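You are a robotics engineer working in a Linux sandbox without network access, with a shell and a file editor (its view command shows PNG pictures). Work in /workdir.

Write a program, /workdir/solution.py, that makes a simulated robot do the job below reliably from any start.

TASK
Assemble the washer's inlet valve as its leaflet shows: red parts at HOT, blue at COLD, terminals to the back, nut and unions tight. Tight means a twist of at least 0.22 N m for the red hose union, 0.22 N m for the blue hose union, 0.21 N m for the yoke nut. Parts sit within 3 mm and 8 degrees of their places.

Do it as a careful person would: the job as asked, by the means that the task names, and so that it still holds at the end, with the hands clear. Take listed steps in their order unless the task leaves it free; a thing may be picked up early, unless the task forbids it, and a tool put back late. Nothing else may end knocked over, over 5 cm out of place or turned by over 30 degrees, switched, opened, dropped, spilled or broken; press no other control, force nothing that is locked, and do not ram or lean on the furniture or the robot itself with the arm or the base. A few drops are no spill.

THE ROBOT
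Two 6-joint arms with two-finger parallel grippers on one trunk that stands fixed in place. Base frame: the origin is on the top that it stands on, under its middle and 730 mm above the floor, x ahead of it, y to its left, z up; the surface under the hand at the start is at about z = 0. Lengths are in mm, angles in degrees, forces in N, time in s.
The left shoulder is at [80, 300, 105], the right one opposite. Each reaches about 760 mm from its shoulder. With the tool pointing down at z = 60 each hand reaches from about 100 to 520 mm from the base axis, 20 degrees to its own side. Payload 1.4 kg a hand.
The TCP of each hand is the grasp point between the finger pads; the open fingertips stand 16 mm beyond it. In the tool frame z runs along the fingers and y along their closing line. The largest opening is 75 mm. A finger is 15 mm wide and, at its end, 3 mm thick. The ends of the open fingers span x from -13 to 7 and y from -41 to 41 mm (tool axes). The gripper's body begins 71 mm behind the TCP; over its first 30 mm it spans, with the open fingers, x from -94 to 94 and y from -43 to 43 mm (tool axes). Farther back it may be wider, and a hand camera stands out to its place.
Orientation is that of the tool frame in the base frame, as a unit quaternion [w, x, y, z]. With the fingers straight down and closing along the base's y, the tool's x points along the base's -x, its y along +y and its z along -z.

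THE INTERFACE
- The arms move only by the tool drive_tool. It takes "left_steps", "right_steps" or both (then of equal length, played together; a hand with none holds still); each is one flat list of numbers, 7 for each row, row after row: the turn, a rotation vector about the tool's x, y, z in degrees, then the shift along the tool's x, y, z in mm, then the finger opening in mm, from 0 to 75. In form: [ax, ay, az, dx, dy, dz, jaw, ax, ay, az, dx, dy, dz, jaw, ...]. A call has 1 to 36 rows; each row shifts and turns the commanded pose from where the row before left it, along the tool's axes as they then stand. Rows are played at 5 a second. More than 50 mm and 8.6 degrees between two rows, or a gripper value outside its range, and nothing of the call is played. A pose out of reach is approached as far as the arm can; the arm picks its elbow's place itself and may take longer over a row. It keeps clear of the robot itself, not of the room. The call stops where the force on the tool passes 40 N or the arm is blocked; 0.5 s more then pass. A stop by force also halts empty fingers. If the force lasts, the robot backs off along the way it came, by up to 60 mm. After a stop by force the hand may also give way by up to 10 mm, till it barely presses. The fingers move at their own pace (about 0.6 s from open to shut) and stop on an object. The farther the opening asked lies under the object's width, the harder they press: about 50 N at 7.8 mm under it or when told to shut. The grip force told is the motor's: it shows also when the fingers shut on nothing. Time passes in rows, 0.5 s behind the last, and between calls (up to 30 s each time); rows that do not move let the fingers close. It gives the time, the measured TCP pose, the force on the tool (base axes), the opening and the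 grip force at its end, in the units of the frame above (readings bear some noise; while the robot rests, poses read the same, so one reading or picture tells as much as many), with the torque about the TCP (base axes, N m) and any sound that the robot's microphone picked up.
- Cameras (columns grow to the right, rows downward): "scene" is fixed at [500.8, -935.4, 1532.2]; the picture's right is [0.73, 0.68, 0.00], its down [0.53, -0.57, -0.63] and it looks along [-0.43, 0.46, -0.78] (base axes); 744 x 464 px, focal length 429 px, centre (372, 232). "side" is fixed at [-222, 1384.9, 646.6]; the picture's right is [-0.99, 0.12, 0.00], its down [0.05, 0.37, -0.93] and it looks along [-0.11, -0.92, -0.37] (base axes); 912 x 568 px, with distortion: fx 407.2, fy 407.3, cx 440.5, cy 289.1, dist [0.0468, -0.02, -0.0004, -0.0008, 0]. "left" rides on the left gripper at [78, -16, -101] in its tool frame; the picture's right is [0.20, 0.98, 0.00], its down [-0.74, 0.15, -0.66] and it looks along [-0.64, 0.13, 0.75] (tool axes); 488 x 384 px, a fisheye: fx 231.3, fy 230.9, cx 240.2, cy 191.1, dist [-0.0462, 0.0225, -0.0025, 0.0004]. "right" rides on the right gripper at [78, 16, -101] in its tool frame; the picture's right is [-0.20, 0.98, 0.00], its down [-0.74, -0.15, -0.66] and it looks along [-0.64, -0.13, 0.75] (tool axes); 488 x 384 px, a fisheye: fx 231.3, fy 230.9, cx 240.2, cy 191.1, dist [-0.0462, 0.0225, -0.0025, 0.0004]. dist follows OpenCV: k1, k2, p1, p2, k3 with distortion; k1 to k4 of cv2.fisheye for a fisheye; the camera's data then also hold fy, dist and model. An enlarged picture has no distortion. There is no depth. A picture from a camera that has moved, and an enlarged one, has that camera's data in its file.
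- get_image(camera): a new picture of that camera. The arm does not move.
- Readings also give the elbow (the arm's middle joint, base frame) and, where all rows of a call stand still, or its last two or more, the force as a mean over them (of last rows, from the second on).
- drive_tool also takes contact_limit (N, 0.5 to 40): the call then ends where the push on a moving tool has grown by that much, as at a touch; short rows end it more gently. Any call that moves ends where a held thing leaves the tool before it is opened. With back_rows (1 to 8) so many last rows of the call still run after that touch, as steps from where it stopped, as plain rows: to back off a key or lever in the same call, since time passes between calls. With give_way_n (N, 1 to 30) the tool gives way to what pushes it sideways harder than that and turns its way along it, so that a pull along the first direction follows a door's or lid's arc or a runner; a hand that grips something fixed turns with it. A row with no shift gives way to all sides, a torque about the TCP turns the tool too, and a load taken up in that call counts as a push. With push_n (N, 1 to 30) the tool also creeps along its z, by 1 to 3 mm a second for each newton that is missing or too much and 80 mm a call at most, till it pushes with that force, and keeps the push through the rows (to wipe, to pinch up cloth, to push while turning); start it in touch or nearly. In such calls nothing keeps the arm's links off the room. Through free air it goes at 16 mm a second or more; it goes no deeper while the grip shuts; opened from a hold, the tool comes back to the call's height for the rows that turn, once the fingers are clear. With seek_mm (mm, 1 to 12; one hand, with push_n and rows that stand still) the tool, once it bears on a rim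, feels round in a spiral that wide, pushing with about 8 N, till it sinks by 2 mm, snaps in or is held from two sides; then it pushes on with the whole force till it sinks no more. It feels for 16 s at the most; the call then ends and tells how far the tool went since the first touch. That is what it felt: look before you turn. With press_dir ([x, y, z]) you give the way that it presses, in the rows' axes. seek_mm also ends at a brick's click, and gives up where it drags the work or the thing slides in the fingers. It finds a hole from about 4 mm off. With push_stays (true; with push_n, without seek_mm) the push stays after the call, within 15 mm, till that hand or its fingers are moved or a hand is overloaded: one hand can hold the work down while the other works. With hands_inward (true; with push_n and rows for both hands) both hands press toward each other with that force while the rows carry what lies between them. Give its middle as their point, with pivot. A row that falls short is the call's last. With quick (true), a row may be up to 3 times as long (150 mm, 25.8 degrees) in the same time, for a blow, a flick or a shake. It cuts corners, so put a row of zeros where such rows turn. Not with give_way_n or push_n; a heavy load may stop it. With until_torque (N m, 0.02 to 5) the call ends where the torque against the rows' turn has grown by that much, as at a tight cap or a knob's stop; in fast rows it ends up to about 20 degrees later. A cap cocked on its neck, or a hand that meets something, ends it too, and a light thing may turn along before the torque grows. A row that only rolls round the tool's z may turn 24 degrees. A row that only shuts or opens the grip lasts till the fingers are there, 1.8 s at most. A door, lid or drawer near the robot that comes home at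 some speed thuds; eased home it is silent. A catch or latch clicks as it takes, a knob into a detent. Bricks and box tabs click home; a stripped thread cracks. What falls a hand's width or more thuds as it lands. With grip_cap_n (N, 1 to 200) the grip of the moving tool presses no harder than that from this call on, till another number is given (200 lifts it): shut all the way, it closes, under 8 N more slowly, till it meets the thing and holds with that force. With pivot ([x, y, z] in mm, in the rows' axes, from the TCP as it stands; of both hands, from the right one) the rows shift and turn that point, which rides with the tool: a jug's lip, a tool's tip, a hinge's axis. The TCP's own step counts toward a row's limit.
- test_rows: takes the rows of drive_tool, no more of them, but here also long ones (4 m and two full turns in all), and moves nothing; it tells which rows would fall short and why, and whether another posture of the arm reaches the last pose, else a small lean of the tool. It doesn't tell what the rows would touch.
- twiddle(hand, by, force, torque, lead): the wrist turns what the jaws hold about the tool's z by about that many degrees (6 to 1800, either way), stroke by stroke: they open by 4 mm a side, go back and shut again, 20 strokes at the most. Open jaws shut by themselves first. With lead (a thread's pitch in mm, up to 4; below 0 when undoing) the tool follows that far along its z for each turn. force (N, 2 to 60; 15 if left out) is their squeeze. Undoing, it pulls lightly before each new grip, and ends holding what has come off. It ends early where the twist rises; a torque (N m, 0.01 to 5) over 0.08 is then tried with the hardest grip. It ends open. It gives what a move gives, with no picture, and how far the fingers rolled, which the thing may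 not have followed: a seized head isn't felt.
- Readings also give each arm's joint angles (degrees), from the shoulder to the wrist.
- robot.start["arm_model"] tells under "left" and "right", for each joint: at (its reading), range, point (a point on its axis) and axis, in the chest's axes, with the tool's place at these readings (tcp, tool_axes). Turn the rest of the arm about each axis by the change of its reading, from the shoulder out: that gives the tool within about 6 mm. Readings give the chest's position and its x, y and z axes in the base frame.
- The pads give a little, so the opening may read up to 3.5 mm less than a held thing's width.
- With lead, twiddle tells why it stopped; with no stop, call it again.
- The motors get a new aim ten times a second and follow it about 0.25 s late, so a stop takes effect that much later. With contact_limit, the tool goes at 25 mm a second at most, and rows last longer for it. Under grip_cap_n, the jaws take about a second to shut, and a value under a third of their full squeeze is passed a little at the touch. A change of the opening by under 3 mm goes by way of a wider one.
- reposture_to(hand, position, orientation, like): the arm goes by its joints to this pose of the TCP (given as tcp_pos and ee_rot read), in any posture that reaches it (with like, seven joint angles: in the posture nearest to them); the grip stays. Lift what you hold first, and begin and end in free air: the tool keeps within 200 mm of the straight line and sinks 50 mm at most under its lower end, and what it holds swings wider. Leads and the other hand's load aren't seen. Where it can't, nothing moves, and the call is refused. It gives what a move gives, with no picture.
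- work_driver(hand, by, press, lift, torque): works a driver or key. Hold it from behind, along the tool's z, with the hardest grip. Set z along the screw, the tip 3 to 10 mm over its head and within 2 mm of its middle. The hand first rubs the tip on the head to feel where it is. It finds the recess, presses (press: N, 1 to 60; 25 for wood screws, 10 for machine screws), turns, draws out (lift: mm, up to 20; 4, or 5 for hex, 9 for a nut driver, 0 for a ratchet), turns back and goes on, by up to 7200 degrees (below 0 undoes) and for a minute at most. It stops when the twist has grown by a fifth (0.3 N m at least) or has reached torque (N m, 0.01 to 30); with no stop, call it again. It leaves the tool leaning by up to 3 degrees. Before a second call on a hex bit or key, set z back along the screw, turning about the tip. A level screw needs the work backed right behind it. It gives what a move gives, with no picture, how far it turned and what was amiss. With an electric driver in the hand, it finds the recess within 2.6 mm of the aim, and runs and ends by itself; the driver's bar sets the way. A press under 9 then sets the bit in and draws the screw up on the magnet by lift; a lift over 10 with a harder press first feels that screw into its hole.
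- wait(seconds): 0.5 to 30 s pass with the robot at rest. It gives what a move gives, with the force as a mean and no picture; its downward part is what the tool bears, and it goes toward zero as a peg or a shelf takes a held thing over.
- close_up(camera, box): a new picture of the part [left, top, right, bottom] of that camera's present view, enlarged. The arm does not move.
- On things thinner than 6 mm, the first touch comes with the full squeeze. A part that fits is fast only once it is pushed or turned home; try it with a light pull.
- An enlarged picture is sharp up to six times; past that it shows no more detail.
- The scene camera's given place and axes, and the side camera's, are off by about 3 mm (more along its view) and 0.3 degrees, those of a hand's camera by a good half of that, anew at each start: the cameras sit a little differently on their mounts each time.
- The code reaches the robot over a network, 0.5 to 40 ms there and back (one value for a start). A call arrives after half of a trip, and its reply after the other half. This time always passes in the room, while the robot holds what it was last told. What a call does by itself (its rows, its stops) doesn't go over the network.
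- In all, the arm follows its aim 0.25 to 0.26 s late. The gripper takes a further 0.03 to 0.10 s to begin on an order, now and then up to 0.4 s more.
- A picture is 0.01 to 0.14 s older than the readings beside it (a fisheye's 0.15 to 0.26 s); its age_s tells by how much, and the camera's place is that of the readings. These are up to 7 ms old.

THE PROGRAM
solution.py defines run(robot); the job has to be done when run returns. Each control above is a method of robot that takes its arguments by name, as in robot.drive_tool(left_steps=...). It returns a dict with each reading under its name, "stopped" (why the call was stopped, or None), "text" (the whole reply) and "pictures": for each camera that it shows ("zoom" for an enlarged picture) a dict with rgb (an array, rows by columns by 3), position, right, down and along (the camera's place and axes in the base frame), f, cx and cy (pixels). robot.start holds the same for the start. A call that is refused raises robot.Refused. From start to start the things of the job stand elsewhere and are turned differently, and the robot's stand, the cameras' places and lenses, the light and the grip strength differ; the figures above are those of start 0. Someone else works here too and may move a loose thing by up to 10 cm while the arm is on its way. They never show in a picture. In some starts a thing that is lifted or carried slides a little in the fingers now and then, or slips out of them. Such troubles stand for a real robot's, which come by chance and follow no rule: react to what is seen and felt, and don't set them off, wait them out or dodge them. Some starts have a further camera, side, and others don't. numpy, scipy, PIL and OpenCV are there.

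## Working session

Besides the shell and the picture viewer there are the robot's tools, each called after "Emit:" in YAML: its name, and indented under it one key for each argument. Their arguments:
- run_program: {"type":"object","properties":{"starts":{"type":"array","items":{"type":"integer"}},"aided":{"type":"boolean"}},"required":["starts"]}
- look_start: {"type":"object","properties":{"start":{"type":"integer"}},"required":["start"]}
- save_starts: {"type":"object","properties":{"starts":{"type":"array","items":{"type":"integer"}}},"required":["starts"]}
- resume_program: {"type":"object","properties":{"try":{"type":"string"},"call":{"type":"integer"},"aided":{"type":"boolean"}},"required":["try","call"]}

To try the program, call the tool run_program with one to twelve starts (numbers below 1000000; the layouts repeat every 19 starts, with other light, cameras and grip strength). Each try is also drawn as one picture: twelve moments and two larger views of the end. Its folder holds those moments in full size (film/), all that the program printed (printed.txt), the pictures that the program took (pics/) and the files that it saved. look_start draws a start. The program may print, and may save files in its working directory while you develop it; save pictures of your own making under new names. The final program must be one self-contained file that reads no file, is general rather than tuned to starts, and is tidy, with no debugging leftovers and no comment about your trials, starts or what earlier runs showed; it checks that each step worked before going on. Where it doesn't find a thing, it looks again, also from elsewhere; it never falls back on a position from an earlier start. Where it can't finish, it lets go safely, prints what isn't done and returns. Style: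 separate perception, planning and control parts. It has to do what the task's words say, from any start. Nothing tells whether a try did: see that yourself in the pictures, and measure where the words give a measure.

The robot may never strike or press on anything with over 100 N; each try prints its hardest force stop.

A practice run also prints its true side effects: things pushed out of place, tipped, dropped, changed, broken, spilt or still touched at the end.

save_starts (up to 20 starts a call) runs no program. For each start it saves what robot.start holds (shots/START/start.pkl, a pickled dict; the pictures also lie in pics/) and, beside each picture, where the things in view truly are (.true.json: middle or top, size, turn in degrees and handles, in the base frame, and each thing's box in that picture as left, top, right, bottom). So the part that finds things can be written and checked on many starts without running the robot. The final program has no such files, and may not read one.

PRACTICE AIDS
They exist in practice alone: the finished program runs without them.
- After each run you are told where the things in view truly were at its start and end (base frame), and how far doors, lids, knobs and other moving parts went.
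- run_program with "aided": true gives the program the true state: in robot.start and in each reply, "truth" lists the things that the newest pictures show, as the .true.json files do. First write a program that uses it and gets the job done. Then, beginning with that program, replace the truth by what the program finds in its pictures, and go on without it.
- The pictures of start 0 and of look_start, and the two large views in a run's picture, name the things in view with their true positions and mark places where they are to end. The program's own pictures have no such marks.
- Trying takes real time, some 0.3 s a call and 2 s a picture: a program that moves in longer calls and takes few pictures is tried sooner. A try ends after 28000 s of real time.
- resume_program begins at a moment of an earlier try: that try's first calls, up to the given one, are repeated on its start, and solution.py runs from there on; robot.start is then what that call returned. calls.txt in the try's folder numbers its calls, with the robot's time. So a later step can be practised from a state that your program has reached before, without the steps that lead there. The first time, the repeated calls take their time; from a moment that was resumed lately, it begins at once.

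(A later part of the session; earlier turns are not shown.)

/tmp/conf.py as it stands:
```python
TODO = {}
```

```bash
cd /workdir && ls -la . src dev | head -120 && cat mk.sh build.sh && wc -l src/*
```

```text
.:
total 148
drwxr-xr-x 10 agent agent   4096 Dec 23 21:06 .
drwxr-xr-x 22 root  root    4096 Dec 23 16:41 ..
drwxr-xr-x  2 agent agent   4096 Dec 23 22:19 __pycache__
-rwxr-xr-x  1 agent agent    137 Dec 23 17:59 build.sh
drwxr-xr-x  2 agent agent   4096 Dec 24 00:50 dev
-rwxr-xr-x  1 agent agent    367 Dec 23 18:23 mk.sh
drwxr-xr-x  5 agent agent   4096 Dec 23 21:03 old
drwxr-xr-x  2 agent agent   4096 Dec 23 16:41 pics
drwxr-xr-x 66 agent agent   4096 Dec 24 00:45 runs
drwxr-xr-x 21 agent agent   4096 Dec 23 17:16 shots
-rw-r--r--  1 agent agent 101593 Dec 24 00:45 solution.py
drwxr-xr-x  2 agent agent   4096 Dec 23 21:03 src
drwxr-xr-x  3 agent agent   4096 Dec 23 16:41 start0

dev:
total 260
drwxr-xr-x  2 agent agent  4096 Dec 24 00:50 .
drwxr-xr-x 10 agent agent  4096 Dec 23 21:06 ..
-rw-r--r--  1 agent agent  1587 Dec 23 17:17 base0.py
-rw-r--r--  1 agent agent  2057 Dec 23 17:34 bundle.py
-rw-r--r--  1 agent agent   750 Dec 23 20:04 data.py
-rw-r--r--  1 agent agent   585 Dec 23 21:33 det.py
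-rw-r--r--  1 agent agent   307 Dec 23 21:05 ed.py
-rw-r--r--  1 agent agent  3250 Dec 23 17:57 eng.py
-rw-r--r--  1 agent agent  1267 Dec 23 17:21 kin0.py
-rw-r--r--  1 agent agent  1650 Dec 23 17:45 kin1.py
-rw-r--r--  1 agent agent  2311 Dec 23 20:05 lib.py
-rw-r--r--  1 agent agent  1879 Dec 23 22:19 lint.py
-rw-r--r--  1 agent agent  1236 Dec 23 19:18 m1.py
-rw-r--r--  1 agent agent   766 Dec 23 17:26 mont.py
-rw-r--r--  1 agent agent  1570 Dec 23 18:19 p1.py
-rw-r--r--  1 agent agent  5612 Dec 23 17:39 parts0.py
-rw-r--r--  1 agent agent  4037 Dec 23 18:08 pm.py
-rw-r--r--  1 agent agent  7157 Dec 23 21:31 refine.py
-rw-r--r--  1 agent agent  1031 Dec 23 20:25 show.py
-rw-r--r--  1 agent agent  1813 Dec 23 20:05 sim.py
-rw-r--r--  1 agent agent   860 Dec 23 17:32 t1.py
-rw-r--r--  1 agent agent  1959 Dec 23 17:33 t2.py
-rw-r--r--  1 agent agent  1020 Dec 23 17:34 t3.py
-rw-r--r--  1 agent agent  1889 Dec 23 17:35 t4.py
-rw-r--r--  1 agent agent  2472 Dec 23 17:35 t5.py
-rw-r--r--  1 agent agent  2055 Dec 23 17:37 t6.py
-rw-r--r--  1 agent agent  1513 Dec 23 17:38 t7.py
-rw-r--r--  1 agent agent  3300 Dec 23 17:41 t8.py
-rw-r--r--  1 agent agent  5110 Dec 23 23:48 tail_log.py
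-rw-r--r--  1 agent agent   449 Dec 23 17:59 u1.py
-rw-r--r--  1 agent agent   856 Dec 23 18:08 u2.py
-rw-r--r--  1 agent agent  2094 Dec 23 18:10 u3.py
-rw-r--r--  1 agent agent  2119 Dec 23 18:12 u4.py
-rw-r--r--  1 agent agent  1985 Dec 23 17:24 util0.py
-rw-r--r--  1 agent agent   582 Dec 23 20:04 v1.py
-rw-r--r--  1 agent agent   848 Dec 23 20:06 v2.py
-rw-r--r--  1 agent agent  2354 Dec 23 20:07 v3.py
-rw-r--r--  1 agent agent   339 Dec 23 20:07 v4.py
-rw-r--r--  1 agent agent   431 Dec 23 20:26 w1.py
-rw-r--r--  1 agent agent  1507 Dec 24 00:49 w10.py
-rw-r--r--  1 agent agent  1155 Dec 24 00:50 w11.py
-rw-r--r--  1 agent agent   486 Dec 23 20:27 w2.py
-rw-r--r--  1 agent agent   256 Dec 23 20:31 w3.py
-rw-r--r--  1 agent agent  1927 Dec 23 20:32 w4.py
-rw-r--r--  1 agent agent   774 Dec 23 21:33 w5.py
-rw-r--r--  1 agent agent   771 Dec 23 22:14 w6.py
-rw-r--r--  1 agent agent  1532 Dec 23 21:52 w7.py
-rw-r--r--  1 agent agent  1096 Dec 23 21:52 w8.py
-rw-r--r--  1 agent agent   984 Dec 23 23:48 w9.py
-rw-r--r--  1 agent agent  4310 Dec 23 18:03 x1.py
-rw-r--r--  1 agent agent 10347 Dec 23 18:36 x2.py
-rw-r--r--  1 agent agent 13594 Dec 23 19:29 x3.py
-rw-r--r--  1 agent agent  2636 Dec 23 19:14 x4.py
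-rw-r--r--  1 agent agent  3739 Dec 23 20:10 x5.py
-rw-r--r--  1 agent agent  1725 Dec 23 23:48 x6.py
-rw-r--r--  1 agent agent  1407 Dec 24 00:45 x7.py

src:
total 128
drwxr-xr-x  2 agent agent  4096 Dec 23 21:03 .
drwxr-xr-x 10 agent agent  4096 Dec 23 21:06 ..
-rw-r--r--  1 agent agent  3584 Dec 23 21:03 a_geometry.py
-rw-r--r--  1 agent agent  8689 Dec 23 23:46 b_shapes.py
-rw-r--r--  1 agent agent  4041 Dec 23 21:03 c_robot_model.py
-rw-r--r--  1 agent agent 12494 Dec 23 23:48 d_catalogue.py
-rw-r--r--  1 agent agent  9539 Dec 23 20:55 e_pictures.py
-rw-r--r--  1 agent agent 11730 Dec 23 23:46 f_finding.py
-rw-r--r--  1 agent agent  2892 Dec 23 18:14 g_calibration.py
-rw-r--r--  1 agent agent  6949 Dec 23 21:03 h_planning.py
-rw-r--r--  1 agent agent  6557 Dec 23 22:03 i_transfers.py
-rw-r--r--  1 agent agent  9105 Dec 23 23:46 j_arm.py
-rw-r--r--  1 agent agent 10862 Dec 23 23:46 k_scout.py
-rw-r--r--  1 agent agent  7273 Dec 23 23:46 l_hands.py
-rw-r--r--  1 agent agent  6471 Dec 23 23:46 m_job.py
#!/bin/bash
# mk.sh TAIL 'todo' [snapshot file]
cd /workdir; python3 - "$@" <<'P' > /tmp/conf.py
import sys,base64,zlib,pickle
print('TODO =',sys.argv[2])
if len(sys.argv)>3:
    b=open(sys.argv[3],'rb').read();print('SNAP =',repr(base64.b64encode(zlib.compress(b))));print('call',pickle.loads(b)['call'],file=sys.stderr)
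P
./build.sh dev/tail_log.py $1 /tmp/conf.py
#!/bin/bash
cd /workdir; cat src/*.py "$@" > solution.py; python3 -c "compile(open('solution.py').read(),'s','exec')"; wc -l solution.py
   133 src/a_geometry.py
   176 src/b_shapes.py
    89 src/c_robot_model.py
   218 src/d_catalogue.py
   194 src/e_pictures.py
   195 src/f_finding.py
    55 src/g_calibration.py
   134 src/h_planning.py
   122 src/i_transfers.py
   204 src/j_arm.py
   193 src/k_scout.py
   149 src/l_hands.py
   144 src/m_job.py
  2006 total
```

```bash
cd /workdir && cat src/a_* src/b_* src/c_* src/d_*
```

```text
from collections import Counter, namedtuple
from copy import copy
from functools import cached_property, lru_cache

import cv2
import numpy as np
from scipy.optimize import least_squares
from scipy.spatial.transform import Rotation

# =============================================================================
# Geometry: poses are 4 x 4 matrices, singly or in stacks; units are mm and degrees
# =============================================================================

UP = np.array([0.0, 0.0, 1.0])
DOWN = np.diag([-1.0, 1.0, -1.0])
RANDOM = np.random.default_rng(0)


def norm(v):
    return np.linalg.norm(v, axis=-1)


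def unit(v):
    v = np.asarray(v, float)
    return v / np.maximum(norm(v), 1e-12)[..., None]


def sin(degrees):
    return np.sin(np.radians(degrees))


def cos(degrees):
    return np.cos(np.radians(degrees))


def arctan(y, x):
    return np.degrees(np.arctan2(y, x))


def wrap(degrees, period=360.0):
    return (degrees + period / 2) % period - period / 2


def heading(v):
    return arctan(v[..., 1], v[..., 0])


def angle_between(a, b):
    return arctan(norm(np.cross(a, b)), np.sum(a * b, -1))


def rotation(vector):
    angle = norm(vector)[..., None, None]
    K = np.cross(np.eye(3), unit(vector)[..., None, :])
    return np.eye(3) + sin(angle) * K + (1 - cos(angle)) * K @ K


def rotation_vector(R):
    return Rotation.from_matrix(R.reshape(-1, 3, 3)).as_rotvec(degrees=True).reshape(R.shape[:-1])


def turn(axis, degrees):
    """The rotation about 'x', 'y' or 'z'."""
    return rotation(np.multiply.outer(degrees, np.eye(3)['xyz'.index(axis)]))


def swing(a, b):
    """The smallest rotation that takes direction a to direction b."""
    return rotation(unit(np.cross(a, b) + [1e-9, 0, 0]) * angle_between(a, b)[..., None])


def pose(position=(0, 0, 0), R=np.eye(3)):
    T = np.zeros(np.broadcast_shapes(np.shape(position)[:-1], np.shape(R)[:-2]) + (4, 4))
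    T[..., :3, :3], T[..., :3, 3], T[..., 3, 3] = R, position, 1
    return T


def spin(degrees):
    return pose(R=turn('z', degrees))


def rotate(R, vector):
    return (R[..., :3, :3] @ np.asarray(vector, float)[..., None])[..., 0]


def inverse(T):
    R = T[..., :3, :3].swapaxes(-1, -2)
    return pose(-rotate(R, T[..., :3, 3]), R)


def apply(T, points):
    """Points of the frame T in the outer frame; for a stack of poses, one set of points each."""
    shift = T[:3, 3] if T.ndim == 2 else T[..., None, :3, 3]
    return np.asarray(points, float) @ T[..., :3, :3].swapaxes(-1, -2) + shift


def shifted(T, shift):
    return pose(shift) @ T


def raised(T, height):
    return shifted(T, np.multiply.outer(height, UP))


def nudged(T, step):
    """T after a step (shift, rotation vector) along the outer axes, turned about its own origin."""
    return pose(T[..., :3, 3] + step[..., :3], rotation(step[..., 3:]) @ T[..., :3, :3])


def difference(A, B):
    """The step for nudged() that takes B to A."""
    turned = A[..., :3, :3] @ B[..., :3, :3].swapaxes(-1, -2)
    return np.concatenate([A[..., :3, 3] - B[..., :3, 3], rotation_vector(turned)], -1)


def upright(T):
    """T with its z axis set to the vertical."""
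    return pose(T[..., :3, 3], swing(T[..., :3, 2], UP) @ T[..., :3, :3])


def tilt(T):
    return angle_between(T[..., :3, 2], UP)


def grid(*ranges):
    return [values.ravel() for values in np.meshgrid(*ranges)]


def hand_axes(yaw, lean, cant=0.0):
    """The tool pointing down, leant towards a heading and canted about that heading."""
    return turn('z', yaw) @ turn('y', -np.asarray(lean)) @ turn('x', cant) @ DOWN


# =============================================================================
# Models: solids, and the edges that they show from an eye
# =============================================================================

PATCH = 2.5


class Solid:
    """A mesh through rings of points, each counter-clockwise, going up on its outside.

    It is closed by two caps or, if hollow, by joining the last ring to the first.
    """

    def __init__(self, rings, paint=None, hollow=False):
        self.rings, self.paint, self.hollow = np.asarray(rings, float), paint, hollow
        count, n = self.rings.shape[:2]
        i, j, ends = np.arange(n), (np.arange(n) + 1) % n, np.full(n, count * n)
        faces = [] if hollow else [(ends, j, i), (ends + 1, ends - n + i, ends - n + j)]
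        for ring in range(count if hollow else count - 1):
            low, high = ring * n, (ring + 1) % count * n
            faces += [(low + i, low + j, high + j), (low + i, high + j, high + i)]
        faces = np.hstack(faces).T
        self.vertices = np.vstack([self.rings.reshape(-1, 3), self.rings[[0, -1]].mean(1)])
        self.corners = a, b, c = self.vertices[faces.T]
        self.normals = np.cross(b - a, c - a)
        self.middle = (self.vertices.min(0) + self.vertices.max(0)) / 2
        self.radius = norm(self.vertices - self.middle).max()
        sides = np.sort(np.stack([faces, np.roll(faces, 1, 1)], -1).reshape(-1, 2))
        order = np.lexsort(sides.T)
        self.edges, self.edge_faces = sides[order[::2]], (order // 3).reshape(-1, 2)

    def facing(self, eye):
        return np.sum(self.normals * (eye - self.corners[0]), 1) > 0

    def silhouette(self, eye):
        front = self.facing(eye)[self.edge_faces]
        return self.vertices[self.edges[front[:, 0] != front[:, 1]]]

    def hides(self, eye, points, slack):
        hidden = np.zeros(len(points), bool)
        rays, length = unit(points - eye), norm(points - eye)
        near = np.flatnonzero(np.sum((self.middle - eye) ** 2) - (rays @ (self.middle - eye)) ** 2 < self.radius ** 2)
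        if len(near):
            front = self.facing(eye)
            a, b, c = self.corners[:, front] - eye
            i, j = np.nonzero((rays[near] @ np.cross([b, c, a], [a, b, c]).swapaxes(1, 2) > 0).all(0))
            normals = self.normals[front][j]
            depth = np.sum(a[j] * normals, 1) / np.sum(rays[near[i]] * normals, 1)
            hidden[near[i[depth < length[near[i]] - slack]]] = True
        return hidden

    def surface(self, spacing):
        """Points spread evenly over the surface, and their normals."""
        area = np.cumsum(norm(self.normals)) / 2
        index = np.arange(int(area[-1] / spacing ** 2) + 1) + 0.5
        face = np.searchsorted(area, index / len(index) * area[-1])
        u, v = np.sqrt(index * 0.7549 % 1)[:, None], (index * 0.5698 % 1)[:, None]
        a, b, c = self.corners[:, face]
        return a + u * (b - a) + u * v * (c - b), unit(self.normals[face])


def circle(radius, z, x=0.0, y=0.0, lobes=0.0):
    a = np.arange(0, 360, 10)
    radius = 1.0025 * radius + lobes * cos(6 * a)
    return np.column_stack([x + radius * cos(a), y + radius * sin(a), np.full(len(a), float(z))])


def rounded(half_x, half_y, corner, z, x=0.0, y=0.0):
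    points = [(sx * (half_x - corner) + corner * cos(a), sy * (half_y - corner) + corner * sin(a), 0.0)
              for k, (sx, sy) in enumerate([(1, 1), (-1, 1), (-1, -1), (1, -1)])
              for a in 90 * k + np.linspace(0, 90, 6 if corner else 1)]
    return np.array(points) + [x, y, z]


def lathe(profile, paint=None, x=0.0, y=0.0, hollow=False):
    return Solid([circle(r, z, x, y) for r, z in profile], paint, hollow)


def box(xs, ys, zs, paint=None, corner=0.0):
    return Solid([rounded(np.ptp(xs) / 2, np.ptp(ys) / 2, corner, z, np.mean(xs), np.mean(ys)) for z in zs], paint)


def rod(start, end, radius):
    T = pose(start, swing(UP, end - start))
    return Solid([apply(T, circle(radius, z)[::4]) for z in (-radius, norm(end - start) + radius)])


class Shape:
    """Solids, and closed lines on them that show as edges wherever they can be seen."""

    def __init__(self, solids, lines=()):
        self.solids, self.lines = solids, lines
        self.vertices = np.vstack([solid.vertices for solid in solids])
        self.middle = (self.vertices.min(0) + self.vertices.max(0)) / 2
        self.radius = norm(self.vertices - self.middle).max()

    def hides(self, eye, points, slack=0.8):
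        return np.any([solid.hides(eye, points, slack) for solid in self.solids], 0)

    def contains(self, points):
        return np.all([self.hides(self.middle + 500 * way, points, 1.5) for way in np.r_[np.eye(3), -np.eye(3)]], 0)

    def edges(self, eye, spacing):
        """Points on the edges seen from the eye, their tangents, and the length each stands for."""
        segments = np.concatenate([solid.silhouette(eye) for solid in self.solids]
                                  + [np.stack([line, np.roll(line, -1, 0)], 1) for line in self.lines])
        _, first = np.unique(np.round(segments.sum(1) @ [1.0, 0.713, 0.377], 3), return_index=True)
        start, span = segments[first, 0], segments[first, 1] - segments[first, 0]
        length = norm(span)
        count = np.maximum(np.round(length / spacing), 1).astype(int)
        owner = np.repeat(np.arange(len(start)), count)
        share = (np.arange(len(owner)) - np.repeat(np.cumsum(count) - count, count) + 0.5) / count[owner]
        points = start[owner] + share[:, None] * span[owner]
        seen = ~self.hides(eye, points) & (length[owner] > 1e-3)
        return points[seen], unit(span[owner][seen]), (length / count)[owner][seen]

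    def cloud(self, spacing):
        return np.vstack([solid.surface(spacing)[0] for solid in self.solids])

    @cached_property
    def skin(self):
        """Points on the painted solids, their normals, and their paints."""
        patches = [(*solid.surface(PATCH), solid.paint) for solid in self.solids if solid.paint]
        return (np.vstack([patch[0] for patch in patches] or [np.zeros((0, 3))]),
                np.vstack([patch[1] for patch in patches] or [np.zeros((0, 3))]),
                np.array([paint for points, _, paint in patches for _ in points]))


def combined(placed):
    """One shape out of several (shape, pose) pairs."""
    return Shape([Solid(apply(T, solid.rings), hollow=solid.hollow) for shape, T in placed for solid in shape.solids],
                 [apply(T, line) for shape, T in placed for line in shape.lines])


class Relief:
    """The height of the highest thing over each square mm of the table, widened step by step."""

    ORIGIN, SIZE = np.array([-150, -750]), np.array([1000, 1500])
    MARGINS = (0, 1, 2, 3, 5, 8, 12, 18)

    def __init__(self, things):
        heights = np.zeros(self.SIZE, np.uint8)
        slices = [apply(T, np.vstack(pair)) for shape, T in things for solid in shape.solids
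                  for pair in zip(solid.rings, solid.rings[1:])]
        for points in sorted(slices, key=lambda points: points[:, 2].max()):
            outline = cv2.convexHull(np.int32(np.round((points[:, :2] - self.ORIGIN)[:, ::-1] * 16)))
            cv2.fillConvexPoly(heights, outline, int(np.clip(np.round(points[:, 2].max()), 0, 255)), shift=4)
        self.levels = {}
        for margin in range(self.MARGINS[-1] + 1):
            if margin in self.MARGINS:
                self.levels[margin] = heights
            heights = cv2.dilate(heights, cv2.getStructuringElement((cv2.MORPH_RECT, cv2.MORPH_CROSS)[margin % 2], (3, 3)))

    def cells(self, points):
        cells = np.clip(np.round(points[..., :2] - self.ORIGIN), 0, self.SIZE - 1).astype(int)
        return cells[..., 0], cells[..., 1]

    def height(self, points):
        return self.levels[0][self.cells(points)]

    def heights_near(self, point, radius):
        (left, right), (front, back) = self.cells(point + np.array([[-radius], [radius]]))
        return set(self.levels[0][left:right + 1, front:back + 1].ravel().tolist())

    def clearance(self, poses, cloud, headroom=np.inf):
        """The widest margin that a cloud keeps at each pose, or -1; downwards, headroom is enough."""
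        points = apply(poses, cloud)
        (x, y), z = self.cells(points), points[..., 2]
        result, owner = np.full(len(poses), -1.0), np.indices(z.shape)[0]
        for margin in self.MARGINS[::-1]:
            tight = z < self.levels[margin][x, y] + float(min(margin, headroom))
            x, y, z, owner = x[tight], y[tight], z[tight], owner[tight]
            result[(result < 0) & (np.bincount(owner, minlength=len(poses)) == 0)] = margin
        return result


# =============================================================================
# Models: the robot
# =============================================================================

SIDES = {'left': 1, 'right': -1}
SHOULDER_OUT, SHOULDER_Z, ELBOW_ZERO = 20.0, 105.0, 13.75
LINKS = np.array([264.0, 252.25, 74.0])
WRIST_TO_TCP = np.array([44.0, 0.0, 166.3])
JOINT_LIMITS = np.array([[-148, 148], [-88, 118], [28, 175], [-88, 88], [-88, 88], [-118, 118]])
WIDE_OPEN = 75.0

# Cross-sections of a finger in the tool frame: z, its span in x, its span beyond half the opening.
FINGER = [(-48.0, (-70.8, 7.2), (3.0, 22.6)), (-38.4, (-53.3, 7.2), (2.5, 18.6)),
          (-11.4, (-28.5, 7.0), (0.66, 7.5)), (15.6, (-5.2, 6.8), (-0.06, 2.83))]
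FINGERTIP, FINGERTIP_HALF_WIDTH = np.array([0.8, 0.0, 15.6]), 6.0
PALM = Shape([box((-76, -14), (-58, 58), (-72, -48)), box((-94, -2), (-46, 46), (-200, -68))])
CAMERAS = {side: Shape([box((56, 100), (-22 - 16 * side, 22 - 16 * side), (-125, -79)), box((0, 70), (-20, 20), (-150, -105))])
           for side in SIDES.values()}
STAND = Shape([lathe([(56, 0), (56, 250)])]
              + [solid for y in (300, -300) for solid in (box((24, 96), (y - 100, y + 100), (0, 4)),
                                                          lathe([(42, 0), (42, 60), (56, 60), (56, 150)], x=60, y=y))])


def arm_base(side):
    return np.array([60.0, 300.0 * side, 0.0])


def link_slopes(q):
    return np.cumsum(q[..., 1:4], -1) - [0, ELBOW_ZERO, 0]


def joint_points(side, q):
    """The shoulder, the elbow, the end of the forearm and the middle of the wrist."""
    slopes = link_slopes(q)
    links = np.stack([LINKS * sin(slopes), 0 * slopes, LINKS * cos(slopes)], -1)
    points = np.cumsum(np.insert(links, 0, [SHOULDER_OUT, 0, SHOULDER_Z], -2), -2)
    return apply(pose(arm_base(side), turn('z', q[..., 0])), points)


def forward(side, q):
    R = turn('z', q[..., 0]) @ turn('y', link_slopes(q)[..., 2]) @ turn('x', q[..., 4]) @ turn('z', q[..., 5])
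    return pose(joint_points(side, q)[..., 3, :] + R @ WRIST_TO_TCP, R)


def joints(side, T):
    """The joint angles for a tool pose; out of reach, the elbow comes out past its limit."""
    wrist = T[..., :3, 3] - rotate(T, WRIST_TO_TCP) - arm_base(side)
    swivel = heading(wrist)
    R = turn('z', -swivel) @ T[..., :3, :3]
    slope = arctan(R[..., 0, 2], R[..., 2, 2]) % 360
    out = norm(wrist[..., :2]) - SHOULDER_OUT - LINKS[2] * sin(slope)
    up = wrist[..., 2] - SHOULDER_Z - LINKS[2] * cos(slope)
    upper, fore = LINKS[:2]
    bend = np.degrees(np.arccos(np.clip((out ** 2 + up ** 2 - upper ** 2 - fore ** 2) / (2 * upper * fore), -1, 1)))
    shoulder = arctan(out, up) - arctan(fore * sin(bend), upper + fore * cos(bend))
    return np.stack([swivel, shoulder, bend + ELBOW_ZERO, slope - shoulder - bend - ELBOW_ZERO,
                     arctan(-R[..., 1, 2], norm(R[..., 1, :2])), arctan(R[..., 1, 0], R[..., 1, 1])], -1)


def joint_room(q):
    """How far the joints are from the nearest limit."""
    return np.minimum(q - JOINT_LIMITS[:, 0], JOINT_LIMITS[:, 1] - q).min(-1)


def within_limits(q):
    return np.clip(q, JOINT_LIMITS[:, 0] + 2, JOINT_LIMITS[:, 1] - 2)


def weight_torques(q):
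    """Roughly what the arm's own weight puts on each joint, in N m."""
    slopes = link_slopes(q)
    levers = LINKS * sin(slopes) / 1000
    wrist = 10 * (levers[..., 2] + 0.056 * sin(slopes[..., 2]) * cos(q[..., 4]))
    elbow = wrist + 18 * levers[..., 1]
    sideways = 0.56 * cos(slopes[..., 2]) * sin(q[..., 4])
    return np.stack([0 * wrist, elbow + 28 * levers[..., 0], elbow, wrist, sideways, 0 * wrist], -1)


def links(side, q):
    points = joint_points(side, q)
    return Shape([rod(a, b, 40) for a, b in zip(points, points[1:])])


def fingers(opening, margin=0.0):
    return Shape([Solid([rounded(np.ptp(xs) / 2 + margin, np.ptp(ys) / 2 + margin, 0, z + margin,
                                 np.mean(xs), side * (opening / 2 + np.mean(ys))) for z, xs, ys in FINGER])
                  for side in (1, -1)])


# =============================================================================
# Models: the valve on its board, the parts, and the steps of the leaflet
# =============================================================================

# The valve's frame lies in the middle of its top face: x to the back, y towards HOT.
VALVE_TOP, BOARD_TOP, REST_TOP = 48, 12, 20
SOCKET_X, SOCKET_Y, INLET_X, INLET_Y, INLET_TOP, STUD_TOP = 30.0, 40.0, -30.0, 45.0, 22.66, 60.7
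HOT, COLD = 1, -1

VALVE = Shape(
    [box((-56, 56), (-77.9, 77.9), (-25.4, 0.1), corner=9.9), box((-74.2, 74.2), (-114.4, 114.4), (-27.45, -26.85)),
     lathe([(6.85, 0), (6.85, 37.6), (2.9, 37.6), (2.9, STUD_TOP)], x=SOCKET_X),
     rod(np.array([56.0, 0, -13]), np.array([79.0, 0, -13]), 7.5)]
    + [lathe([(12.37, 0.87), (12.37, 10.4), (13.19, 11.4), (13.19, 21.55), (12.07, INLET_TOP)], x=INLET_X, y=y)
       for y in (INLET_Y, -INLET_Y)],
    [line for side in (HOT, COLD) for line in (circle(13.73, 0, SOCKET_X, side * SOCKET_Y),
                                               circle(18, 0.87, INLET_X, side * INLET_Y),
                                               circle(9.65, INLET_TOP, INLET_X, side * INLET_Y))])
BOARD = Shape([box((-205, 125), (-440, 440), (-48, -36))], [rounded(165, 440, 0, -36, x=-40)])
RINGS = [(x, side * y, r, z) for side in (HOT, COLD)
         for x, y, r, z in ((59, 250, 10.5, -28), (-37, 281, 13.5, -28), (-130, 190, 11, -28), (-130, 190, 7, -23))]
RESTS = Shape([box((-159, -121), (y - 3.5, y + 3.5), (-36, -28)) for y in (55, 96)]
              + [lathe([(r - 4, -36), (r, -36), (r, z), (r - 4, z)], x=x, y=y, hollow=True) for x, y, r, z in RINGS],
              [circle(radius, z, x, y) for x, y, r, z in RINGS for radius in (r, r - 4)])
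LEAFLET = Shape([Solid([rounded(150 - 0.3 * z, 213, 0, z - 40, 277 + 0.3 * z) for z in range(0, 300, 20)])])

# Where the fingers may take a part: a span along its axis, its width there, the headings of the
# tool and its greatest lean from the axis, and the squeeze in N.
Hold = namedtuple('Hold', 'low high width headings lean squeeze', defaults=((0,), 180, 30))


class Kind:
    """A kind of part; its frame lies in the middle of its foot.

    rests: the tilts at which it can lie on a level; period: the spin after which it looks alike.
    """

    def __init__(self, name, solids, lines, holds, rests, period=15):
        self.name, self.shape, self.rests, self.period = name, Shape(solids, lines), rests, period
        self.height, self.cloud = self.shape.vertices[:, 2].max(), self.shape.cloud(3)
        self.paint = Counter(self.shape.skin[2]).most_common(1)[0][0]
        foot = self.shape.vertices[self.shape.vertices[:, 2] < 0.1]
        self.tipping = arctan(np.abs(foot[:, 1]).max(initial=4), self.cloud[:, 2].mean())
        self.holds, grips = [], []
        for hold in holds:
            yaw, lean = grid(hold.headings, [lean for lean in range(-175, 181, 5) if abs(lean) <= hold.lean])
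            slack = (hold.high - hold.low) / 2 - FINGERTIP_HALF_WIDTH * np.abs(sin(lean))
            z = (hold.low + hold.high) / 2 - slack * np.clip(2 * cos(lean), -1, 1)
            tips = rotate(turn('z', yaw), np.c_[3.5 * sin(lean), 0 * z, z])
            grips += list(pose(tips, hand_axes(yaw, lean)) @ pose(-FINGERTIP))
            self.holds += [hold] * len(z)
        self.grips = np.array(grips)

    def respun(self, T, like):
        """The pose that looks just as T does and is spun most like another."""
        spun = heading(upright(inverse(T) @ like)[:3, 0])
        return T @ spin(spun if self.period <= 15 else spun - wrap(spun, self.period))


DIAPHRAGM = Kind('diaphragm',
                 [lathe([(12.65, 0), (12.9, 0.55), (12.9, 7.9)], 'black'),
                  lathe([(8.24, 7.9), (8.24, 14.85), (7.6, 15.5), (5.27, 15.5), (5.27, 7.9)], 'grey')],
                 [circle(8.24, 7.9), circle(8.24, 14.85), circle(5.27, 15.5), circle(5.27, 7.9)],
                 [Hold(10.3, 16, 16.5, lean=35), Hold(1, 12, 25.8)], (0, 122, 180))
PLUNGER = Kind('plunger', [lathe([(4, 0), (4.96, 0.9), (4.96, 27), (4.02, 28.1)], 'steel')],
               [circle(4.96, 27), circle(4.02, 28.1)], [Hold(14, 27, 10)], (0, 90))
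GUIDE = Kind('plunger guide',
             [lathe([(16.48, 0), (16.48, 4), (11.36, 4), (11.36, 35.95), (9.96, 38.3), (4.96, 38.3), (4.96, 44), (4, 45.8)],
                    'yellow')],
             [circle(16.48, 0), circle(8.5, 0), circle(16.48, 4), circle(9.96, 38.3), circle(4, 45.8)],
             [Hold(18, 36, 22.7)], (0, 98))
YOKE = Kind('coil yoke', [box((-12.9, 12.9), (-61.7, 61.7), (3.7, 4), 'steel')],
            [circle(5.65, 4, 0, 39.9), circle(5.65, 4, 0, -39.9), circle(3.6, 4)],
            [Hold(-3, 4, 26, (90,), 50)], (0,), period=180)
NUT = Kind('yoke nut',
           [lathe([(7, 0), (7.7, 0.8), (7.7, 5.7)], 'yellow'),
            Solid([circle(r, z, lobes=0.75) for r, z in ((13.7, 5.7), (13.7, 15), (12, 16.9))], 'black')],
           [circle(5.55, 16.9, lobes=0.3), circle(3.3, 16.9)], [Hold(6, 16, 25.6, squeeze=45)], (0, 55, 90, 180), period=60)
STRAINER = Kind('strainer',
                [lathe([(6.2, 0), (8.15, 4), (8.15, 30), (7.7, 31)], 'steel')]
                + [lathe([(8.55, z), (8.55, z + 1.25)]) for z in (4, 12.55, 21.1, 29.6)],
                [circle(8.15, z) for z in (5.25, 13.8, 22.35)] + [circle(7.7, 31)], [Hold(20, 30, 17)], (0, 90, 180))
WASHER = Kind('hose washer',
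              [lathe([(8.9, 0), (12.3, 0), (12.67, 0.4), (12.67, 3.4), (12.15, 3.95), (8.9, 3.95)], 'orange', hollow=True)],
              [circle(8.9, 3.95), circle(8.9, 0.02)], [Hold(0.6, 3.9, 25, lean=20, squeeze=3)], (0,))
COILS, UNIONS = {}, {}
for _side, _colour in ((HOT, 'red'), (COLD, 'blue')):
    COILS[_side] = Kind(f'{_colour} coil',
                        [Solid([rounded(19 - d, 19 - d, 5.1 - d, z) for d, z in ((0.4, 0), (0, 0.4), (0, 33.55), (0.4, 33.95))],
                               _colour),
                         box((19, 25.6), (-10.6, 10.6), (8, 23.9), 'black'),
                         *(box((25.6, 34), ys, (15.45, 16.25), 'yellow') for ys in ((-8.5, -2.5), (2.5, 8.5)))],
                        [circle(11.93, 33.95), rounded(18.8, 18.8, 5.1, 33.85)], [Hold(18, 30, 38, (0, 180))], (0, 90), period=360)
    UNIONS[_side] = Kind(f'{_colour} hose union',
                         [lathe([(18, 0), (18.35, 14.6), (17.3, 17.6)], _colour),
                          lathe([(13.95, 17.7), (13.95, 21.7), (5.8, 24.5), (7.25, 28.5), (7.25, 39.8), (6, 44.8)], 'yellow')],
                         [circle(13.95, 17.75), circle(13.95, 21.7), circle(4.45, 44.8), circle(14.2, 0)], [Hold(3, 15, 36)], (0, 113))
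KINDS = [DIAPHRAGM, PLUNGER, GUIDE, YOKE, NUT, STRAINER, WASHER, *COILS.values(), *UNIONS.values()]


class Step:
    """One part's place on the valve.

    entry: how far over its seat the part first meets what it goes onto; onto: the step that put that there;
    drop: how far over its seat the fingers have to let go; thread, pitch and twist: of its thread, if any.
    """

    def __init__(self, name, kind, seat, entry, onto=None, drop=0.0, thread=0.0, pitch=0.0, twist=0.0):
        self.name, self.kind, self.seat, self.entry, self.onto = name, kind, pose(seat), entry, onto
        self.drop, self.thread, self.pitch, self.twist = drop, thread, pitch, twist


def leaflet_steps():
    sockets, inlets = [], []
    for side, label in ((HOT, 'HOT'), (COLD, 'COLD')):
        x, y = SOCKET_X, side * SOCKET_Y
        diaphragm = Step(f'diaphragm at {label}', DIAPHRAGM, (x, y, -7.5), 7.5)
        plunger = Step(f'plunger at {label}', PLUNGER, (x, y, 0.4), 7.6, diaphragm)
        guide = Step(f'plunger guide at {label}', GUIDE, (x, y, 0), 28.4, plunger)
        sockets.append([diaphragm, plunger, guide, Step(f'coil at {label}', COILS[side], (x, y, 4), 41.8, guide)])
        x, y = INLET_X, side * INLET_Y
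        strainer = Step(f'strainer at {label}', STRAINER, (x, y, 0.5), 22.2, drop=4)
        washer = Step(f'washer at {label}', WASHER, (x, y, INLET_TOP), 9, strainer, drop=2)
        union = Step(f'hose union at {label}', UNIONS[side], (x, y, 12.7), 18.8, washer, thread=6.5, pitch=2.2, twist=0.22)
        inlets.append([strainer, washer, union])
    return [*(step for pair in zip(*sockets) for step in pair),
            Step('yoke', YOKE, (SOCKET_X, 0, 38.3), STUD_TOP - 38.3),
            Step('yoke nut', NUT, (SOCKET_X, 0, 42.5), STUD_TOP - 42.5, thread=7, pitch=1.0, twist=0.21),
            *(step for pair in zip(*inlets) for step in pair)]


STEPS = leaflet_steps()


class Thing:
    """A part that has been found. trust: how well its picture fitted; step: the one it was fitted in, if any."""

    def __init__(self, kind, T, trust):
        self.kind, self.pose, self.trust, self.step = kind, T, trust, None

    @property
    def middle(self):
        return apply(self.pose, self.kind.shape.middle)

    def overlaps(self, other):
        points = apply(inverse(self.pose) @ other.pose, other.kind.cloud)
        return norm(self.middle - other.middle) < 13 or self.kind.shape.contains(points).sum() > 3


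class Bench:
    """What is known to stand on the table. The board's frame is the valve's as it was first found."""

    def __init__(self, valve):
        self.valve, self.board, self.things = valve, valve, []
        self.ground = Relief(self.fixtures())

    def fixtures(self):
        return [(STAND, np.eye(4)), (VALVE, self.valve), (BOARD, self.board), (RESTS, self.board), (LEAFLET, self.board)]

    def move_valve(self, valve):
        for thing in self.things:
            if thing.step:
                thing.pose = valve @ inverse(self.valve) @ thing.pose
        self.valve = valve

    def shapes(self, without=None):
        return self.fixtures() + [(thing.kind.shape, thing.pose) for thing in self.things if thing is not without]

    def assembly(self, without=None):
        """The valve with the parts on it, in its own frame."""
        return combined([(VALVE, np.eye(4))] + [(thing.kind.shape, inverse(self.valve) @ thing.pose)
                                                for thing in self.things if thing.step and thing is not without])

    def fitted(self, step):
        return next((thing for thing in self.things if thing.step is step), None)

    def seat(self, step):
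        return self.valve @ step.seat

    def height_over_seat(self, part, step):
        return part.pose[2, 3] - self.seat(step)[2, 3]

    def way_in(self, step, height):
        """Where a part belongs at some height over its seat: it follows the lean of what it passes over."""
        seat, base = self.seat(step), self.fitted(step.onto) if step.onto and not step.thread else None
        aside = (apply(base.pose, [0, 0, base.kind.height]) - seat[:3, 3]) * [1, 1, 0] if base else 0
        return shifted(seat, aside * np.clip(height / step.entry, 0, 1) + height * UP)

    def next_step(self):
        return next((step for step in STEPS if not self.fitted(step)), None)

    def missing(self, trust=0.0):
        return Counter(step.kind for step in STEPS) - Counter(thing.kind for thing in self.things if thing.trust >= trust)

    def candidates(self, kind):
        """The most trusted loose parts of a kind, no more than are still needed."""
        needed = sum(step.kind is kind and not self.fitted(step) for step in STEPS)
        return sorted((thing for thing in self.things if thing.kind is kind and not thing.step),
                      key=lambda thing: -thing.trust)[:needed]

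    def enter(self, found):
        """Adds a part, unless one that was seen better stands in its place."""
        rivals = [thing for thing in self.things if not thing.step and thing.overlaps(found)]
        if all(thing.trust < found.trust for thing in rivals):
            same = next((thing for thing in rivals if thing.kind is found.kind), found)
            same.pose, same.trust = found.pose, found.trust
            self.things = [thing for thing in self.things if thing not in rivals] + [same]

    def forget(self, things):
        self.things = [thing for thing in self.things if thing not in things]

    def is_seated(self, part, step, slack=0.0):
        """Whether a part is in its place, or no more than slack over it."""
        off = inverse(self.seat(step)) @ part.pose
        spun = abs(wrap(heading(upright(off)[:3, 0]), part.kind.period)) if part.kind.period > 90 else 0
        return norm(off[:2, 3]) < 2.5 and -3 < off[2, 3] < 2.3 + slack and tilt(off) < 9 and spun < 4.5
```

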